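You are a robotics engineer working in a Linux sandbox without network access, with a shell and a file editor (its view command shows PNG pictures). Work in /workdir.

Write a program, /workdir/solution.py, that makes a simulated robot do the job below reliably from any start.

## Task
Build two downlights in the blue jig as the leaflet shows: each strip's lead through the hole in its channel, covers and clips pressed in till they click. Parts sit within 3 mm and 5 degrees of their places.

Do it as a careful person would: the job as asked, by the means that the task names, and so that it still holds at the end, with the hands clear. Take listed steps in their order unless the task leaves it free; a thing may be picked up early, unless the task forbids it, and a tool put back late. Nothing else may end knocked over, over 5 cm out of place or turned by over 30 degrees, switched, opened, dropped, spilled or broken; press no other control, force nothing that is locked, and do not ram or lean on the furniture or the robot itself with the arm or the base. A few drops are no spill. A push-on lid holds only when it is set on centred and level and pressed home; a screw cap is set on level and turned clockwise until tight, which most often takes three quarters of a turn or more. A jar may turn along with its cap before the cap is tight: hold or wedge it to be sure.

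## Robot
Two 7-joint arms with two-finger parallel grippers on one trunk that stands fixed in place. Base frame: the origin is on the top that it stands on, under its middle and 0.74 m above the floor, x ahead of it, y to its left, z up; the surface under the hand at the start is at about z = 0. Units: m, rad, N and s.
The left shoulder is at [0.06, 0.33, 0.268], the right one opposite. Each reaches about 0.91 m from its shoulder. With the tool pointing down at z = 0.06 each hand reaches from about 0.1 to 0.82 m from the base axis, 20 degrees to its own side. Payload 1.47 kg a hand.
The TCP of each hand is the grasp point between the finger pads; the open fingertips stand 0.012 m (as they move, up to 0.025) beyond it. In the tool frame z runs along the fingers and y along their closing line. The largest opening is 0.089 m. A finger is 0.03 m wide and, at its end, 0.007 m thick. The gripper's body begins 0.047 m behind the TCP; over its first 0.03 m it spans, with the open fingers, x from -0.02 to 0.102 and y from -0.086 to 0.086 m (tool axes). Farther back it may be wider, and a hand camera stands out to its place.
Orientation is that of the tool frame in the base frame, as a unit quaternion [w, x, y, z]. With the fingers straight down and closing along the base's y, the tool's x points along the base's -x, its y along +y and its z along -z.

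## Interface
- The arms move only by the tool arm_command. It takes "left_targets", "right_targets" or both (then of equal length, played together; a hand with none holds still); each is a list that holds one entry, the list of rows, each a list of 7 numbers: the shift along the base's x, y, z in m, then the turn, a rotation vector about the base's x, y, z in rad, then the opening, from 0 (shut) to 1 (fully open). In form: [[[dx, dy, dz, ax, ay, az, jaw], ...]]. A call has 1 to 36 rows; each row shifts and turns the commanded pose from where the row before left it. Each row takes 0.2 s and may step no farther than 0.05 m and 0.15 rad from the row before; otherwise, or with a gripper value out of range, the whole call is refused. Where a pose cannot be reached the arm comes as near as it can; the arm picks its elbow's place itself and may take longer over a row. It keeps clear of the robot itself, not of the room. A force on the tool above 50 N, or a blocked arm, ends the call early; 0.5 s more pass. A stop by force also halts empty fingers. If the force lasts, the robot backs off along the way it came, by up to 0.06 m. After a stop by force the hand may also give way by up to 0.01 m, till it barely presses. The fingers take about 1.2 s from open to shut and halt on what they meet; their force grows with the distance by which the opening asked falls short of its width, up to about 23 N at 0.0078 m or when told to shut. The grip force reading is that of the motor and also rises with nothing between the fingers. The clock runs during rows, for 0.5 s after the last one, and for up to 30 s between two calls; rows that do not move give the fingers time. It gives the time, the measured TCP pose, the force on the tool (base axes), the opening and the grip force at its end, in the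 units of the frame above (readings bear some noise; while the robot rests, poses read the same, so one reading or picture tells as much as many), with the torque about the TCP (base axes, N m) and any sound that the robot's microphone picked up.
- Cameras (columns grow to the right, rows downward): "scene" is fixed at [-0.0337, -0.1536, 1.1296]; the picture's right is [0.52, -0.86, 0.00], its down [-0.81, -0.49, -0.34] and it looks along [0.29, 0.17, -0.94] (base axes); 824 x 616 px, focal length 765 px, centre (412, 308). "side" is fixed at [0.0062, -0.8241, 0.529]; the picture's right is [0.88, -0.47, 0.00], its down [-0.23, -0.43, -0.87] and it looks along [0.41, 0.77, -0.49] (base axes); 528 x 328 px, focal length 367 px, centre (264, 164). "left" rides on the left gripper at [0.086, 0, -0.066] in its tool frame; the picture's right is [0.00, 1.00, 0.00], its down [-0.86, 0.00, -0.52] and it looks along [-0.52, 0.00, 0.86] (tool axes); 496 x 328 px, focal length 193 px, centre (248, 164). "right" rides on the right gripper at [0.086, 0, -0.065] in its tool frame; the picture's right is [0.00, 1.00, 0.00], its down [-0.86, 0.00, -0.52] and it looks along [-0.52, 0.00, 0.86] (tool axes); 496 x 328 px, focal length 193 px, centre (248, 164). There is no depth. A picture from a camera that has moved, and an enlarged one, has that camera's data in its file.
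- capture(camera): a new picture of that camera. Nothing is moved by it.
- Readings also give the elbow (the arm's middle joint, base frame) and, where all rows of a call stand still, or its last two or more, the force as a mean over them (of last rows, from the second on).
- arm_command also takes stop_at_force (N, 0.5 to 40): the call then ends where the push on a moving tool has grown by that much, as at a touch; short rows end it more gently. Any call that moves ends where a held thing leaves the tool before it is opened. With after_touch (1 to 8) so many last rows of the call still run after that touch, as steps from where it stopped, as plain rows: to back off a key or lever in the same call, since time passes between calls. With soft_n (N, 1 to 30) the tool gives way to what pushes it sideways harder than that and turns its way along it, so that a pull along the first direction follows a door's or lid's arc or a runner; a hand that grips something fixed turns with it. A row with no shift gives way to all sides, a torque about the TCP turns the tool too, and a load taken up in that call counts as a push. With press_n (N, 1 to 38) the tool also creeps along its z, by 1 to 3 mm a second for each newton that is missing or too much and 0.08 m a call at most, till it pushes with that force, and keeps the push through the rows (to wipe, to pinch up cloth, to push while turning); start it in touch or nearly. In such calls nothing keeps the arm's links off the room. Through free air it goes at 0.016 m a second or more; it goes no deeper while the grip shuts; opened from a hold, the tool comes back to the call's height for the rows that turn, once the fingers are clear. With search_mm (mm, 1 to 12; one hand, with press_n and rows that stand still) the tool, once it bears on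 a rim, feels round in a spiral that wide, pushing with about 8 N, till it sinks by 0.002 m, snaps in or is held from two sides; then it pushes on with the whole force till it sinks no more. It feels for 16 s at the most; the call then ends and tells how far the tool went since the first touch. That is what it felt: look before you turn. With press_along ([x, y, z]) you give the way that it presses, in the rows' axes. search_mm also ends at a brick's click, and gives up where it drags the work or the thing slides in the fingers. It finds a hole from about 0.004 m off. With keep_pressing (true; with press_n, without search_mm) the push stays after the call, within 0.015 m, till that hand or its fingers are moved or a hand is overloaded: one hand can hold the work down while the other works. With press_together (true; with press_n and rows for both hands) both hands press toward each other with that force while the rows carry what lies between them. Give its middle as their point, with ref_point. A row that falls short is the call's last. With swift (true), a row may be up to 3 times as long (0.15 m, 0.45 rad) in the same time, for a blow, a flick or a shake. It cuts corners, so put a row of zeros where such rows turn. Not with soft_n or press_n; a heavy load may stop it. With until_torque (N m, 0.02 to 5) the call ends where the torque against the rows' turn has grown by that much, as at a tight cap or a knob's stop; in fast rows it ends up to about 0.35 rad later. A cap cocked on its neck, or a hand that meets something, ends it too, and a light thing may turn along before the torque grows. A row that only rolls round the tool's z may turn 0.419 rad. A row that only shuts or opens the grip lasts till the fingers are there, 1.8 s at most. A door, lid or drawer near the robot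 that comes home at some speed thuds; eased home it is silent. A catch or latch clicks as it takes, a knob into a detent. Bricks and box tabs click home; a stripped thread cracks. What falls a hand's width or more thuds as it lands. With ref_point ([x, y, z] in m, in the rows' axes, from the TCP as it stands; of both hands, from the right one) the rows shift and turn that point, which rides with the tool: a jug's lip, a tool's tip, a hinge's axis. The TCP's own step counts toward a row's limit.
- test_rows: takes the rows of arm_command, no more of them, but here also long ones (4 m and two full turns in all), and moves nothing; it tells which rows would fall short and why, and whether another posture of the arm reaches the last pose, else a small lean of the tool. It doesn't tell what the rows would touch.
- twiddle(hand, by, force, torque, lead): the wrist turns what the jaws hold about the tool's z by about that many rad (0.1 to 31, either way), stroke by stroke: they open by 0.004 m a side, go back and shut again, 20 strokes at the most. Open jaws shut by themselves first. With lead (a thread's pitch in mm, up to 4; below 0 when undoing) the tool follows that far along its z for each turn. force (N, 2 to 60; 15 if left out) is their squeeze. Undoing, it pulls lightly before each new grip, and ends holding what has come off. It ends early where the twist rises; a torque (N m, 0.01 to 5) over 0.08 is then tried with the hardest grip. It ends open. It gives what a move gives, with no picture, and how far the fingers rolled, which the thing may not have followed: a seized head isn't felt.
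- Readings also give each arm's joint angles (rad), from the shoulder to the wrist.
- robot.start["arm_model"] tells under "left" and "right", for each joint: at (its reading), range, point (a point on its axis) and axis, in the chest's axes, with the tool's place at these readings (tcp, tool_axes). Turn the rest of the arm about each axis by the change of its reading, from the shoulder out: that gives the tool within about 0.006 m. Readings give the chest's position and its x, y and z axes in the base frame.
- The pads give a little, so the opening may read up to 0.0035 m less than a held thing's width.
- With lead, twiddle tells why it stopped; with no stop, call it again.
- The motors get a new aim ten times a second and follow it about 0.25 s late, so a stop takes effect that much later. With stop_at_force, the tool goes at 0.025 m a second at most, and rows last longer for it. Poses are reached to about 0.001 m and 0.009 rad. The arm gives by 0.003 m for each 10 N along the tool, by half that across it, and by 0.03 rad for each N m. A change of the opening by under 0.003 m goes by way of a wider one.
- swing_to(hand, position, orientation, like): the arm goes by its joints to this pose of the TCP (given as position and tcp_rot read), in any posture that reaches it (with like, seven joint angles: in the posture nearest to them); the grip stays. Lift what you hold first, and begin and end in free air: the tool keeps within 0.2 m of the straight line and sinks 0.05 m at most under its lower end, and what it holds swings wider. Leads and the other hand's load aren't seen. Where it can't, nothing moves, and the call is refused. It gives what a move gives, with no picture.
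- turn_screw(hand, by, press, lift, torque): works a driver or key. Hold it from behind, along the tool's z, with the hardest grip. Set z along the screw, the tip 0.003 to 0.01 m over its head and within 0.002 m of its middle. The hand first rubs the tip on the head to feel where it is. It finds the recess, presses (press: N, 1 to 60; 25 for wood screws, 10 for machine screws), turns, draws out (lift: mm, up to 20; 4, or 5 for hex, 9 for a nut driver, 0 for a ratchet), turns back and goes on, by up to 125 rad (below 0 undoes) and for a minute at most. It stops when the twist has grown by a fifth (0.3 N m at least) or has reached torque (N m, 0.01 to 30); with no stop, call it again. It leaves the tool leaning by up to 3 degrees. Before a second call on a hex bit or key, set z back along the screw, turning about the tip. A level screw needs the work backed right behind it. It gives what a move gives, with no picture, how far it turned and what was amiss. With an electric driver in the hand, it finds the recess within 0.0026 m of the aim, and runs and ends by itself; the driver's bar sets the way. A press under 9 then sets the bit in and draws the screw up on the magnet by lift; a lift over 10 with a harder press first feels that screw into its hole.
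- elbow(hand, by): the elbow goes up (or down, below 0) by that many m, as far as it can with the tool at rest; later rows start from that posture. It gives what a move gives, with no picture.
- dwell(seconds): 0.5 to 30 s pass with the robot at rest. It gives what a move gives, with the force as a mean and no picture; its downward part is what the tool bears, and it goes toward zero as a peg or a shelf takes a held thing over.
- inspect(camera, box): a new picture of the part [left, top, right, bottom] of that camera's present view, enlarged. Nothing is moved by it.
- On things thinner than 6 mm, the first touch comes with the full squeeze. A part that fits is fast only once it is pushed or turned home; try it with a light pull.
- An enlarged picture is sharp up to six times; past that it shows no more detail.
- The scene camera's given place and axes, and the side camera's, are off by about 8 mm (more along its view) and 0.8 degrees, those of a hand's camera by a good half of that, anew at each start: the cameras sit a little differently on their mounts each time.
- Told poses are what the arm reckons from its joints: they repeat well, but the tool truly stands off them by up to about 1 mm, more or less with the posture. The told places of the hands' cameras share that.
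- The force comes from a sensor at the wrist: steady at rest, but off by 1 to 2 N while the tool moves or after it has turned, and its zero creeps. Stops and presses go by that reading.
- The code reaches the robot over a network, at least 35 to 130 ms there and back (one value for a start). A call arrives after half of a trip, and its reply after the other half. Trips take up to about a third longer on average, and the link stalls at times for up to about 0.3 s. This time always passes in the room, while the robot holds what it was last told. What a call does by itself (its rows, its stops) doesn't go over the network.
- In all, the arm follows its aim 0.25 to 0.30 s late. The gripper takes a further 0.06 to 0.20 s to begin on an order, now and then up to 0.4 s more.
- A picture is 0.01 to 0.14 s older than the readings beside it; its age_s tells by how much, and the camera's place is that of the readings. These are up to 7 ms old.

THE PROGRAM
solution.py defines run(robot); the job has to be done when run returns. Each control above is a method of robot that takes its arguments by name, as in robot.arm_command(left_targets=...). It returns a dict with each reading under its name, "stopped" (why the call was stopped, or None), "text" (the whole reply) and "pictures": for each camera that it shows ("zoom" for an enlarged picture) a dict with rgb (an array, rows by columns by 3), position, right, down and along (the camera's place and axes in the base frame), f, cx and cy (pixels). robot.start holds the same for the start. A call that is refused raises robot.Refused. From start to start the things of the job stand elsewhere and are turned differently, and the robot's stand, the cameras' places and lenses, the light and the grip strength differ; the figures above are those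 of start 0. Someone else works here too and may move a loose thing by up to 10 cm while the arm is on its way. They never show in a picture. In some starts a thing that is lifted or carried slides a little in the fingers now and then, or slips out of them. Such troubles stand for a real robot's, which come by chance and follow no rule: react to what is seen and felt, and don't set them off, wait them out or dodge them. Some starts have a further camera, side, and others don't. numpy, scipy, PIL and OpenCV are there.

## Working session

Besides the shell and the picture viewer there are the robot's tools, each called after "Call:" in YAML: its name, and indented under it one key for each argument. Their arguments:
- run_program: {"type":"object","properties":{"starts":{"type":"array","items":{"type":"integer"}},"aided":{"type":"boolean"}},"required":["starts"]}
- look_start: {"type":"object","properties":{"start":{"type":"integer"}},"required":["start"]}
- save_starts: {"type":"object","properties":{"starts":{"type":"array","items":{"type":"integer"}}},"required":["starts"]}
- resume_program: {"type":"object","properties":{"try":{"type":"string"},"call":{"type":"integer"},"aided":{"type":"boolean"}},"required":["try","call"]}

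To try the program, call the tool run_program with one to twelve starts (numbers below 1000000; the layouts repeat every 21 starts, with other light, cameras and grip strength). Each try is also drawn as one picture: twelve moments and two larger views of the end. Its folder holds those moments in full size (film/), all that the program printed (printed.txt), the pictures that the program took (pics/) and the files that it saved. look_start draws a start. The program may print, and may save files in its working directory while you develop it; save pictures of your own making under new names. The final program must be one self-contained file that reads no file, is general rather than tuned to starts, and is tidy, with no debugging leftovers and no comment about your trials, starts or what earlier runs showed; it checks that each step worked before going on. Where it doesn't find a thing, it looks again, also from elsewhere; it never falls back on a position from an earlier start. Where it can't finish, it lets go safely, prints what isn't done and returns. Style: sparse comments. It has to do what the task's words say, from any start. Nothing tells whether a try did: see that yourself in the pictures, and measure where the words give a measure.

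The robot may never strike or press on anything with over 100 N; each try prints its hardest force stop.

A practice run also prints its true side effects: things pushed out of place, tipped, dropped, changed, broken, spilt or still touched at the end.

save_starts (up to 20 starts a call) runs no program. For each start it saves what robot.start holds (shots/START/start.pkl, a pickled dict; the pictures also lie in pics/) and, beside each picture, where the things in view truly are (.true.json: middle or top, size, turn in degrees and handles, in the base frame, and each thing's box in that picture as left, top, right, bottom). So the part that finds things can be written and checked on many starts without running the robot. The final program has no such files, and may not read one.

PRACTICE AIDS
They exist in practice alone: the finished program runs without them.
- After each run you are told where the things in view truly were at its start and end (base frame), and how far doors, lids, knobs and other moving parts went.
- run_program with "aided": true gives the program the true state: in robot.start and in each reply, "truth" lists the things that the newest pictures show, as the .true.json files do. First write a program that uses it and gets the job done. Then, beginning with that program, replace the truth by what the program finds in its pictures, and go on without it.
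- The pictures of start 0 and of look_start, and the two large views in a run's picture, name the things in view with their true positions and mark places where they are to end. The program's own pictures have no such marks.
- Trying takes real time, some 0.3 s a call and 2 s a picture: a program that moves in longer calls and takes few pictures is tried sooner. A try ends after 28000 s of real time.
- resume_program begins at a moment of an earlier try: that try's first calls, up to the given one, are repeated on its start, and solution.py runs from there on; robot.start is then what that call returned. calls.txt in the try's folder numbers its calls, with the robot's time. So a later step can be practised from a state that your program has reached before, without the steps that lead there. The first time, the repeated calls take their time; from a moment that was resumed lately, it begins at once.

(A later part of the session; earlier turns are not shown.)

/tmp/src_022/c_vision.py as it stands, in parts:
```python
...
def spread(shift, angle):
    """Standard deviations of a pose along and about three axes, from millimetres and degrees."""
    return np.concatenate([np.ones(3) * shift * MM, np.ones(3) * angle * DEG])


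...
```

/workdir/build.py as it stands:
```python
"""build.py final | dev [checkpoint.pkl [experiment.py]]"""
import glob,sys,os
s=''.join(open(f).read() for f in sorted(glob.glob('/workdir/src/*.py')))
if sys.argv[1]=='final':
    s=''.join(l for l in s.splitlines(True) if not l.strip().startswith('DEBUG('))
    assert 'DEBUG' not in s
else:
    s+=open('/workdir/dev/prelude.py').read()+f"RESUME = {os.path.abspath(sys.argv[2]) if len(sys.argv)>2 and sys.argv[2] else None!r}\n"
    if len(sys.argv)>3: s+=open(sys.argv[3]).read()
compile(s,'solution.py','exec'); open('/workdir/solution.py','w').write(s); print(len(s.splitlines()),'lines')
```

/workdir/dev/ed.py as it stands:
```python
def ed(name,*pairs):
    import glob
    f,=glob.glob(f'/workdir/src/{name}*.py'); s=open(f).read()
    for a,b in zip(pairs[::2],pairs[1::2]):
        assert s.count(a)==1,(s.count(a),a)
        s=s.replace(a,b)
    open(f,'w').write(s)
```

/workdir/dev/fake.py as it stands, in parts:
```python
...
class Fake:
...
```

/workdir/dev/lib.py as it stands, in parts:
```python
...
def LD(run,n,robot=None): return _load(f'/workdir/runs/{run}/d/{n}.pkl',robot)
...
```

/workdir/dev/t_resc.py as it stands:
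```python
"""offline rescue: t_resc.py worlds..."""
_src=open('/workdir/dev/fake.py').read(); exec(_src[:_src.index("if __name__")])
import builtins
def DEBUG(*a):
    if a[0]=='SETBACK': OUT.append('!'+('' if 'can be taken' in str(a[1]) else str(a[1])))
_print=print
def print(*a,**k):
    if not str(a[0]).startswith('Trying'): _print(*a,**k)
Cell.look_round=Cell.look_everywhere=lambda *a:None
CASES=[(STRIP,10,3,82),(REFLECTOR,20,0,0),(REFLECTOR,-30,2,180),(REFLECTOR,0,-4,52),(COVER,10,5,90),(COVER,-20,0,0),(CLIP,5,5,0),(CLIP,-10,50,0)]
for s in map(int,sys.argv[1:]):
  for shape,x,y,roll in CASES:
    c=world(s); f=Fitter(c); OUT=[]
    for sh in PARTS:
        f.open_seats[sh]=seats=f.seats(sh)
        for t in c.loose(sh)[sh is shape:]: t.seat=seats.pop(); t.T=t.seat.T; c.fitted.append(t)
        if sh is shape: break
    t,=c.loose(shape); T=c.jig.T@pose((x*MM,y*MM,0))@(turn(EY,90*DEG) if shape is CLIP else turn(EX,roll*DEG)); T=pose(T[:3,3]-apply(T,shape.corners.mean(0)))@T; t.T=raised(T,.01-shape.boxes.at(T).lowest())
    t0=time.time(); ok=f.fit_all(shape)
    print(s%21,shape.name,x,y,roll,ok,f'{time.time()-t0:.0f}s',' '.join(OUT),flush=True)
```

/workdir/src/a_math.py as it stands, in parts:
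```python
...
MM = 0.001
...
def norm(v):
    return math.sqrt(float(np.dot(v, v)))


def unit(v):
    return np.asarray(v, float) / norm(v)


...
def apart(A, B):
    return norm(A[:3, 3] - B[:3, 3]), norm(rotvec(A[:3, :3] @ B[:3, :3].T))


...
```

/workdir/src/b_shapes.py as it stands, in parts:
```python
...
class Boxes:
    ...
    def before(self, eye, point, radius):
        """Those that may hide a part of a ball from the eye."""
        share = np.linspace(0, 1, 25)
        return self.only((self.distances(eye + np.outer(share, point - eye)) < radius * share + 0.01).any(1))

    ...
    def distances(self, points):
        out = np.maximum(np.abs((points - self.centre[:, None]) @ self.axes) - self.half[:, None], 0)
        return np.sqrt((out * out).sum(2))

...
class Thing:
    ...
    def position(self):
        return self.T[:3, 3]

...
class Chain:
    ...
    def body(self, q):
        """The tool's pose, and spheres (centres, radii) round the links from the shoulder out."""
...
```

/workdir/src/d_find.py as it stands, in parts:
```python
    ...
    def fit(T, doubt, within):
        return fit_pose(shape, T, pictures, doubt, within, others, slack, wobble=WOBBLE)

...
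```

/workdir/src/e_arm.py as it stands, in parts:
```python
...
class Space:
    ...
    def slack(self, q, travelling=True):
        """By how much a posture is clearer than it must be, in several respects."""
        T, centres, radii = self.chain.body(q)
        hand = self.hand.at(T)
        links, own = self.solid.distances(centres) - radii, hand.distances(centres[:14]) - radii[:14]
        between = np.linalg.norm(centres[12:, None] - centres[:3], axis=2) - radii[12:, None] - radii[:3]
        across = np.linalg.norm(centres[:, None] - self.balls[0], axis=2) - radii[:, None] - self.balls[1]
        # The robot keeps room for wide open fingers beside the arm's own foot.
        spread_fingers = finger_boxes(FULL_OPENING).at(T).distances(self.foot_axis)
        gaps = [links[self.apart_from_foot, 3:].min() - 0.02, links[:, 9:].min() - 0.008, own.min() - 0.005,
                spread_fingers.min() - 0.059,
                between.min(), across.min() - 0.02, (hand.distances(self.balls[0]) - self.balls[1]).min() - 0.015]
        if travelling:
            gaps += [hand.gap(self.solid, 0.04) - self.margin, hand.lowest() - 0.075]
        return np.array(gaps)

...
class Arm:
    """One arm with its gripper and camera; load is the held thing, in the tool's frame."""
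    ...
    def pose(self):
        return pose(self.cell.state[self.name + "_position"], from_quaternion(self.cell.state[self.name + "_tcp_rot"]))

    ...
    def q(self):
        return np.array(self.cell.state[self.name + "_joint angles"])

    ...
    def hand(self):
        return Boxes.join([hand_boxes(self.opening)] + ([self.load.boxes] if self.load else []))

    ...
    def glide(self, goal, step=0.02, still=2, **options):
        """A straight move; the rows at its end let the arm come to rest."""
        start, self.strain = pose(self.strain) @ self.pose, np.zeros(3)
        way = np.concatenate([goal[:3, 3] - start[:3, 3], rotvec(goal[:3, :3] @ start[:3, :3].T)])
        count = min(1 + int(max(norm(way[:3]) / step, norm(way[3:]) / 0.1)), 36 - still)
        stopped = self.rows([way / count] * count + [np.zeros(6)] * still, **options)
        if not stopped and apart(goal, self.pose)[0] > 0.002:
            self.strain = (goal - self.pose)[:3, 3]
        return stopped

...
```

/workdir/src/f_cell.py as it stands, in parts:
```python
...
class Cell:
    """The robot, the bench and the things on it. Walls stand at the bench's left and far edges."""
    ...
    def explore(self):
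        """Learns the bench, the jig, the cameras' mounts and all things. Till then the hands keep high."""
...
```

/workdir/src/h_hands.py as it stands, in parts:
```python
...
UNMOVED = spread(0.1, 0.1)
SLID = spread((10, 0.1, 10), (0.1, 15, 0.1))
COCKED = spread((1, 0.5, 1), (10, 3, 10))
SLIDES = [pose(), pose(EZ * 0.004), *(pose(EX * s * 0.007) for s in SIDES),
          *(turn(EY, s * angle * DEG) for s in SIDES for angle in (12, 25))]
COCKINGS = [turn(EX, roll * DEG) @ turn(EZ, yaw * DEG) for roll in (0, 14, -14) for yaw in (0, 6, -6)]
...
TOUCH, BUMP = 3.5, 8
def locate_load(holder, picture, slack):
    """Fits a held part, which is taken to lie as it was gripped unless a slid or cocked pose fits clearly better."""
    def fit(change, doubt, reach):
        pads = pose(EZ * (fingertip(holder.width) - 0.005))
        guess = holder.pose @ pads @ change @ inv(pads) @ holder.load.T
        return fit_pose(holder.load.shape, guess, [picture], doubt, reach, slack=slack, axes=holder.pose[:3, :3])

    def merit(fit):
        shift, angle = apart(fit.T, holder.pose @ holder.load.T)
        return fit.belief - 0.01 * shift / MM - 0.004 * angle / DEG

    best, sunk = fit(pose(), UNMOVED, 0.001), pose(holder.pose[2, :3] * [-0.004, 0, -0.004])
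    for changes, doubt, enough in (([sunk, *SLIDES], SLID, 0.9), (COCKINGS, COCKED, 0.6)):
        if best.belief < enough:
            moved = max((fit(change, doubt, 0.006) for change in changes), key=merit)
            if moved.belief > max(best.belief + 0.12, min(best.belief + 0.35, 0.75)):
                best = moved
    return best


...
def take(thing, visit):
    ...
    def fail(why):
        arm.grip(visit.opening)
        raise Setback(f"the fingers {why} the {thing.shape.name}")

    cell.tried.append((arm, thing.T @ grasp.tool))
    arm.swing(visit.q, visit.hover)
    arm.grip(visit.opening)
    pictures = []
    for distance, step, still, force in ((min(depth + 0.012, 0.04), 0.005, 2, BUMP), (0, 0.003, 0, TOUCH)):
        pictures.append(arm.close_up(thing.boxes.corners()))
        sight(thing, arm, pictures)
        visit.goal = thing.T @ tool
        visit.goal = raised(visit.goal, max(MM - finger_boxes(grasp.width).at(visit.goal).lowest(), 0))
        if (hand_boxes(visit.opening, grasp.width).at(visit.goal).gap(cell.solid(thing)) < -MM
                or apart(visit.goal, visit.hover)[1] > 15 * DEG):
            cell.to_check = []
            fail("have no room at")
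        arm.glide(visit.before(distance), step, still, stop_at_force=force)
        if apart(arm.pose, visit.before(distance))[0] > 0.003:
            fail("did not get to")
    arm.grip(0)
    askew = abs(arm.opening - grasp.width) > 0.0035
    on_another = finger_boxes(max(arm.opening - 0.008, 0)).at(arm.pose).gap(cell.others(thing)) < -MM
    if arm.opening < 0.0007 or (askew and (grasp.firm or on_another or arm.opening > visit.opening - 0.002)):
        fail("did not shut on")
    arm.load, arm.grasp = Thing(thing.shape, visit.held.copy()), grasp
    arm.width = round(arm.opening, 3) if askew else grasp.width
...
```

```bash
cd /workdir && cat > /tmp/t3.py <<'E'
exec(open('/workdir/dev/ed.py').read())
ed('h_',"SLID = spread((10, 0.1, 10), (0.1, 15, 0.1))","SHIFTED = spread((10, 0.1, 10), 0.1)\nSLID = spread((10, 0.1, 10), (0.1, 15, 0.1))",
"""    for changes, doubt, enough in (([sunk, *SLIDES], SLID, 0.9), (COCKINGS, COCKED, 0.6)):
        if best.belief < enough:
            moved = max((fit(change, doubt, 0.006) for change in changes), key=merit)
""","""    slides = [(pose(), SHIFTED), (sunk, SHIFTED), *((change, SLID) for change in (sunk, *SLIDES))]
    for guesses, enough in ((slides, 0.9), ([(change, COCKED) for change in COCKINGS], 0.6)):
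        if best.belief < enough:
            moved = max((fit(change, doubt, 0.006) for change, doubt in guesses), key=merit)
""",
"""    for distance, step, still, force in ((min(depth + 0.012, 0.04), 0.005, 2, BUMP), (0, 0.003, 0, TOUCH)):""",
"""    for distance, step, still, force in ((min(depth + 0.012, 0.04), 0.005, 2, BUMP), (0, 0.003, 0, TOUCH)):""",
"if apart(arm.pose, visit.before(distance))[0] > 0.003:","if apart(arm.pose, visit.before(distance))[0] > step:")
ed('e_',"""        if not stopped and apart(goal, self.pose)[0] > 0.002:
            self.strain = (goal - self.pose)[:3, 3]
""","""        ahead = unit(way[:3] + 1e-9)
        short = (goal - self.pose)[:3, 3] @ ahead
        if not stopped and 0.002 < short < norm(way[:3]) / 2:
            self.strain = short * ahead
""",
'''"""A straight move; the rows at its end let the arm come to rest."""''','''"""A straight move with still rows at its end. The strain is how far the arm's aim stays beyond a touch."""''',
"""        gaps = [links[self.apart_from_foot, 3:].min() - 0.02, links[:, 9:].min() - 0.008, own.min() - 0.005,
                spread_fingers.min() - 0.059,
                between.min(), across.min() - 0.02, (hand.distances(self.balls[0]) - self.balls[1]).min() - 0.015]
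""","""        gaps = [links[self.apart_from_foot, 3:].min() - 0.02, links[:, 9:].min() - 0.008, own.min() - 0.005,
                spread_fingers.min() - 0.059, between.min(), across.min() - 0.02,
                (hand.distances(self.balls[0]) - self.balls[1]).min() - 0.015]
""",
"""        between = np.linalg""","""        links[:, 4:12] -= 0.05 * max(-0.6 - q[1], 0)  # an elbow that leans back strays from its planned place
        between = np.linalg""")
E
python3 /tmp/t3.py; cat > dev/t_tour.py <<'E'
"""t_tour.py starts: which survey and calibration views the arms get"""
import sys; A=sys.argv[1:]; sys.argv=['x']; __name__='x'
exec(open('/workdir/dev/fake.py').read())
for run in A:
    s=int(run.split('start')[1])%21; r=Fake(s); r.w={}; c=Cell(r); d=LD(run,1); jy=d['things'][1].position[1]; old=r.swing_to; G=[]; E_=[]
    def sw(hand,position,orientation,like):
        a=np.array(r.s[hand+'_joint angles']); b=np.array(like)
        G.extend(jy+.635-max((lambda T,c,r:c[:,1]+r)(*r.ch[hand].body(a+s*(b-a)))) for s in np.linspace(0,1,8)); return old(hand,position,orientation,like)
    r.swing_to=sw
    def pan(a):
        e=(a.pose@a.mount)[:3,3]; E_.append(a.name[0]+'%d,%d'%tuple(e[:2]*100)); return min(d['pictures'],key=lambda p:norm(p.eye-e))
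    Arm.panorama=pan
    def cal(c,arm):
        n=[]; Arm.close_up=lambda *a:n.append(1)
        try: _cal(c,arm)
        except Exception: pass
        E_.append(f'cal{len(n)}')
        if arm.name=='left': raise KeyboardInterrupt
    if '_cal' not in globals(): _cal=Cell.calibrate
    Cell.calibrate=cal
    try: c.explore()
    except KeyboardInterrupt: pass
    print(s,round(jy,2),'gap',round(min(G)/MM),*E_,flush=True)
E
(python3 dev/t_tour.py 022_start122 022_start124 022_start128 > /tmp/f1.txt 2>&1 & python3 dev/t_tour.py 022_start117 022_start121 022_start105 022_start123 > /tmp/f2.txt 2>&1; wait); cat /tmp/f1.txt /tmp/f2.txt | tail -20 | cut -c1-200
```

```text
17 -0.03 gap 50 r20,-6 r20,11 l25,30 l39,40 l42,18 r42,-2 r42,-24 r42,-46 r20,-46 r20,-24 cal6 cal6
19 -0.13 gap 38 r19,-11 r20,9 l25,29 l47,30 l47,9 r47,-11 r47,-33 r47,-56 r20,-56 r25,-35 cal6 cal6
2 0.02 gap 62 l20,1 l20,22 l20,45 l46,45 l46,23 l46,1 r46,-20 r46,-42 r19,-42 r20,-20 cal6 cal6
12 -0.03 gap 66 r20,-4 l20,16 l20,40 l45,40 l46,18 r47,-3 r47,-25 r47,-47 r20,-47 r20,-25 cal6 cal6
16 0.07 gap 103 l19,5 l19,27 l19,50 l45,50 l46,28 l46,6 r46,-15 r47,-37 r19,-38 r20,-15 cal6 cal6
0 0.12 gap 147 l20,9 l25,31 l20,55 l42,55 l42,32 l42,9 r42,-13 r42,-36 r25,-37 r19,-13 cal6 cal6
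18 0.17 gap 151 l20,14 l20,37 l20,60 l46,60 l46,37 l46,14 r46,-8 r47,-31 r25,-30 r19,-8 cal6 cal6
```

```bash
cd /workdir && ls src dev && wc -l src/* && cat fk.sh && nproc
```

```text
dev:
base0.py
cal5.pkl
clips.py
collect1.py
ed.py
fake.py
g1.py
g2.py
g3.py
g4.py
g5.py
g6.py
g7.py
gaps.py
geo.py
jigT.pkl
kin0.py
lib.py
m1.pkl
prelude.py
slips.py
stray.py
strays
t_cal.py
t_clips.py
t_find.py
t_furn.py
t_load.py
t_plan.py
t_refused.py
t_resc.py
t_route.py
t_sight.py
t_stray.py
t_survey.py
t_tour.py
t_upd.py
v_drop.py
v_miss.py
v_ph.py
v_stray.py
walls.py
worlds.pkl
x_drop.py
x_hand.py
x_reach.py
x_ref.py
x_trap.py

src:
a_math.py
b_shapes.py
c_vision.py
d_find.py
e_arm.py
f_cell.py
g_plan.py
h_hands.py
i_job.py
   104 src/a_math.py
   368 src/b_shapes.py
   263 src/c_vision.py
   424 src/d_find.py
   227 src/e_arm.py
   196 src/f_cell.py
   327 src/g_plan.py
   255 src/h_hands.py
   233 src/i_job.py
  2397 total
#!/bin/bash
# fk.sh "starts for cpu 1" "starts for cpu 2"
cd /workdir
(timeout 575 python3 dev/fake.py $1 > /tmp/f1.txt 2>&1 &  timeout 575 python3 dev/fake.py $2 > /tmp/f2.txt 2>&1; wait); cat /tmp/f1.txt /tmp/f2.txt | sed -E ':a; s/ (re|co)[LR][0-9.]+ / /g; ta' | cut -c1-420 | tail -40
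2
```

```bash
cd /workdir && ./fk.sh "21 23 25 26 27 28" "30 32 33 36 37 38"
```

```text
0 148 s 93 stR0.0>aside stL5.1>aside clR1.6>aside clL2.0w20>aside hoL0.1 hoL0.5 stL0.0 stR0.0 stL0.2 stL3.1w15>aside stL0.0 coR3.8w37>aside clR0.4 clL1.1w20>aside clR0.5 clR1.8w20 clL1.4 clL7.2w35>aside clR1.7w20 clL0.4
2 46 s 75 stL0.0>aside clR7.2w35>aside clR1.7w20>aside clL1.7w20>aside hoL0.0 hoR0.1 stL0.0 stL0.0 stL0.1 stL0.1 clR0.3 clR0.5 clL1.1w20>aside clR0.4 clR1.8w20 clL0.7
4 93 s 69 stR0.0>aside clL1.8w20>aside clR2.1w20>aside hoL0.0 hoL0.1 stL0.0 stL0.0 stL0.1 stL0.8 clL0.3 clL1.1w20>aside clL0.4 clL1.2w20>aside clL0.4 clR5.2w35>aside clR1.7w20 clL1.2
5 47 s 76 stL0.1>aside clL5.3w35>aside hoL0.1 hoL0.6 stL0.0 stL0.0 stL0.0 stL4.0w7 stR2.0 clL0.4 clR1.1w20>aside clR0.4 clL1.3w20>aside clL0.4 clR2.1w20 clL0.3
6 91 s 74 stR0.0>aside clR2.9w20>aside hoL0.1 hoL0.8 stL0.0 stR0.0 stL0.0 stL2.6 clL0.5 clR1.2w20>aside clR0.4 clL2.7w20>aside clR0.4 clR3.2w9>aside clL1.7w20 clR0.9
7 52 s 69 coR0.1>aside clL2.3>aside stL4.1w7 LAYDOWN hoL0.1 hoL0.1 stL0.0 stL0.0 stL0.1 stL2.2w2 stR0.9 clR0.4 clL1.1w20>aside clR0.4 clR1.2w20>aside clR0.4 clL2.2w20 clR1.0
9 137 s 79 stL0.0>aside clL1.8w20>aside hoL0.1 hoL0.5 stL0.0 stL0.1 stL0.9 stL3.7w2 stR0.9 clR0.4 clL1.1w20>aside clL0.4 clL1.8>aside clR1.8w20 clL0.9 clR2.5w20 clL0.5
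11 116 s 77 stL0.2>aside stL3.5w2 stR1.0>aside hoL0.2 hoL0.9 stL0.0 stL0.0 stL0.1 stL0.3 clL1.2w20>aside clL0.4 clL1.3>aside clL0.4 clL1.6w20>aside clL0.5 clR2.1w20>aside clL1.8w20 clR0.7
12 92 s 76 stR0.1>aside stR0.1>aside clR3.2w35>aside hoL0.5 hoL0.5 stL0.0 stR0.0 stR0.1 stL0.1 reR5.7w31>aside clR0.4 clR1.0w20>aside clR0.6 clL1.2w20>aside clR0.3 clL7.5w35>aside clR1.7w20 clL1.0
15 87 s 75 stR0.1>aside stL5.8w2 stR0.9>aside clR5.1>aside hoL0.0 hoL0.3 stR0.0 stR0.0 stL0.1 stL0.1 clR0.7>aside clL0.4 clR1.1w20>aside clL0.3 clL1.4 clL2.8w20 clR0.3
16 55 s 79 stL2.3w2 stR2.1>aside clR5.8w35>aside clR1.0w20>aside hoL0.0 hoL0.6 stR0.0 stL0.1 stL1.1 stL1.2 clL0.3 clL0.4 clR1.1w20>aside clL0.5 clR1.9w20 clL1.5
```

```bash
cd /workdir && sed -n 1,60p dev/fake.py | cut -c1-160; ./fk.sh "38 22 24" "40 29 31"
```

```text
# kinematic stand-in for planner checks
exec(open('/workdir/dev/lib.py').read())
class Fake:
    class Refused(Exception): pass
    def __init__(s,i):
        s.start=START(i); s.s=dict(s.start,text='',stopped=None); s.ch={h:Chain(s.start,h) for h in HANDS}; s.swings=0
    def set(s,h,q):
        T=s.ch[h].forward(q)[0]; s.s=dict(s.s,**{h+'_position':T[:3,3],h+'_tcp_rot':to_quaternion(T[:3,:3]),h+'_joint angles':q}); return s.s
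    def swing_to(s,hand,position,orientation,like): s.swings+=1; return s.set(hand,np.array(like))
    def dwell(s,seconds): return s.s
    def arm_command(s,**k):
        h='left' if 'left_targets' in k else 'right'; R=np.array(k[h+'_targets'][0]); q=np.array(s.s[h+'_joint angles']); T=s.ch[h].forward(q)[0]; d=R.sum(0)
        q2=s.ch[h].solve(pose(T[:3,3]+d[:3],rot(d[3:6])@T[:3,:3]),q)
        if q2 is None: print('   ROW FAIL',q); q2=q
        s.s[h+'_gripper_width']=R[-1,6]*FULL_OPENING or s.w[h]
        return s.set(h,q2)
class FF:
    def __init__(s,T): s.T=T; s.support=s.belief=1; s.count=99
def fit_pose(shape,guess,*a,**k): return FF(guess)
settle=fit_pose
Cell.look_round=Cell.look_everywhere=lambda *a:OUT.append("LOOK")
Arm.close_up=lambda *a,**k:None
_take=take
def take(thing,visit):
    visit.arm.robot.w[visit.arm.name]=visit.grasp.width
    OUT.append(f"{thing.shape.name[:2]}{visit.arm.name[0].upper()}{visit.cost:.1f}"+('' if visit.grasp.firm else f'w{visit.grasp.width*1000:.0f}')); _take(thing
_lower=lower
def lower(visit,shape):
    _lower(visit,shape); b=visit.target.base
    visit.arm.cell.clicked=bool(b and shape in SNAPPING)
    if not b or b.shape is RACK: OUT[-1]+='>aside'
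    if not b:
        T=visit.target.T; up=max((T[:3,:3]@u for u in shape.rests[:2 if shape is CLIP else 1]),key=lambda u:u[2]); T=pose(T[:3,3],aligning(up,EZ)@T[:3,:3]); vis
    return True
_lay=lay_down
def lay_down(arm):
    OUT.append('LAYDOWN'); load=arm.load; g=arm.grip
    def grip(o): arm.cell.things.append(Thing(load.shape,arm.pose@load.T)); g(o)
    arm.grip=grip; _lay(arm); del arm.grip; arm.cell.to_check=[]
    if OUT.count('LAYDOWN')>2: raise KeyboardInterrupt
Logged=Fake
def DEBUG(*a):
    if a[0]=='checkpoint': _dump(a[1],f'/tmp/fail{s}.pkl')
    if a[0]=='SETBACK': OUT.append(str(a[1])); raise KeyboardInterrupt
W=pickle.load(open('/workdir/dev/worlds.pkl','rb')); SH={s.name:s for s in (JIG,RACK,HOLDER,LEAFLET,*PARTS)}
def world(s):
    r=Fake(s%21 if s%21<20 else 0); r.w={}; c=Cell(r); c.low,c.high,th=W[s]
    c.things+=[Thing(SH.get(n) or Shape(n,Boxes(h*[0,0,1],np.eye(3)[None],h)),T) for n,T,h in th if n!='stand']; c.jig=c.things[1]; c.choose_rests(); Cell.explo
    return c
def built(s):
    c=world(s); f=Fitter(c)
    for shape in PARTS:
        bases=[c.jig] if shape is HOUSING else [t for t in c.fitted if t.shape is HOUSING]
        f.open_seats[shape]=seats=[Target(b,k@seat_of(shape)) for b in bases for k in TWINS]
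        if shape is not CLIP:
            for t in c.loose(shape): t.seat=seats.pop(); t.T=t.seat.T; c.fitted.append(t)
    return f
if __name__=='__main__':
  for s in list(map(int,sys.argv[1:])) or W:
    OUT=[]; c=world(s); t0=time.time()
17 123 s 67 clR5.8w20>aside clR1.5w20>aside hoR0.1 hoL1.3 stL0.0 stL0.0 stL0.1 stR2.6w2 stL0.6 clR0.3 clR1.2w20>aside clR0.4 clR1.9w20>aside clR0.5 clR6.3 LAYDOWN clL1.7w20 clR0.9
Traceback (most recent call last):
  File "/workdir/dev/fake.py", line 60, in <module>
    OUT=[]; c=world(s); t0=time.time()
              ~~~~~^^^
  File "/workdir/dev/fake.py", line 47, in world
    r=Fake(s%21 if s%21<20 else 0); r.w={}; c=Cell(r); c.low,c.high,th=W[s]
                                                                       ~^^^
KeyError: 22
Traceback (most recent call last):
  File "/workdir/dev/fake.py", line 60, in <module>
    OUT=[]; c=world(s); t0=time.time()
              ~~~~~^^^
  File "/workdir/dev/fake.py", line 47, in world
    r=Fake(s%21 if s%21<20 else 0); r.w={}; c=Cell(r); c.low,c.high,th=W[s]
                                                                       ~^^^
KeyError: 40
```

```bash
cd /workdir && (timeout 280 python3 dev/t_resc.py 21 2>&1 | tail -12 | cut -c1-250); python3 build.py dev && rm -rf /tmp/src_023 && cp -r src /tmp/src_023 && df -h /workdir | tail -1 && du -sh runs
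```

```text
0 strip 10 3 82 True 15s ! ! ! hoL0.1>aside clR1.6>aside clL2.0w20>aside hoL0.1>aside stR2.3w2 stL0.6>aside hoL0.3 hoL0.1 stL0.1
0 reflector 20 0 0 True 12s ! ! ! hoL0.1>aside hoL0.1>aside reL0.8>aside clR1.6>aside clL2.0w20>aside hoL0.3 hoL0.0 reL0.0
0 reflector -30 2 180 True 12s ! ! ! hoL0.1>aside hoL0.1>aside clR1.6>aside reR2.9w31 reL1.3>aside clL2.0w20>aside hoL0.3 hoL0.0 reL0.0
0 reflector 0 -4 52 True 16s ! ! ! hoL0.1>aside clR1.6>aside clL2.0w20>aside hoL0.1>aside reL5.0w32>aside hoL0.3 hoL0.1 reL0.2
0 cover 10 5 90 True 14s ! ! ! hoL0.1>aside clR1.6>aside clL2.0w20>aside hoL0.1>aside coL2.1w14>aside hoL0.3 hoL0.0 coR0.0
0 cover -20 0 0 True 11s ! ! ! hoL0.1>aside hoL0.1>aside coL0.8>aside clR1.6>aside clR2.0w20>aside hoL0.2 hoL0.0 coL0.0
0 clip 5 5 0 True 37s ! ! ! hoL0.1>aside clR5.0w35>aside hoL0.0 clL1.7w20 clR0.7
0 clip -10 50 0 True 46s ! ! ! hoL0.1>aside clR2.9w20>aside hoL0.0 clR1.8w20 clL0.7
2509 lines
/dev/vda        252G   23G   59G  28% /
21G	runs
```

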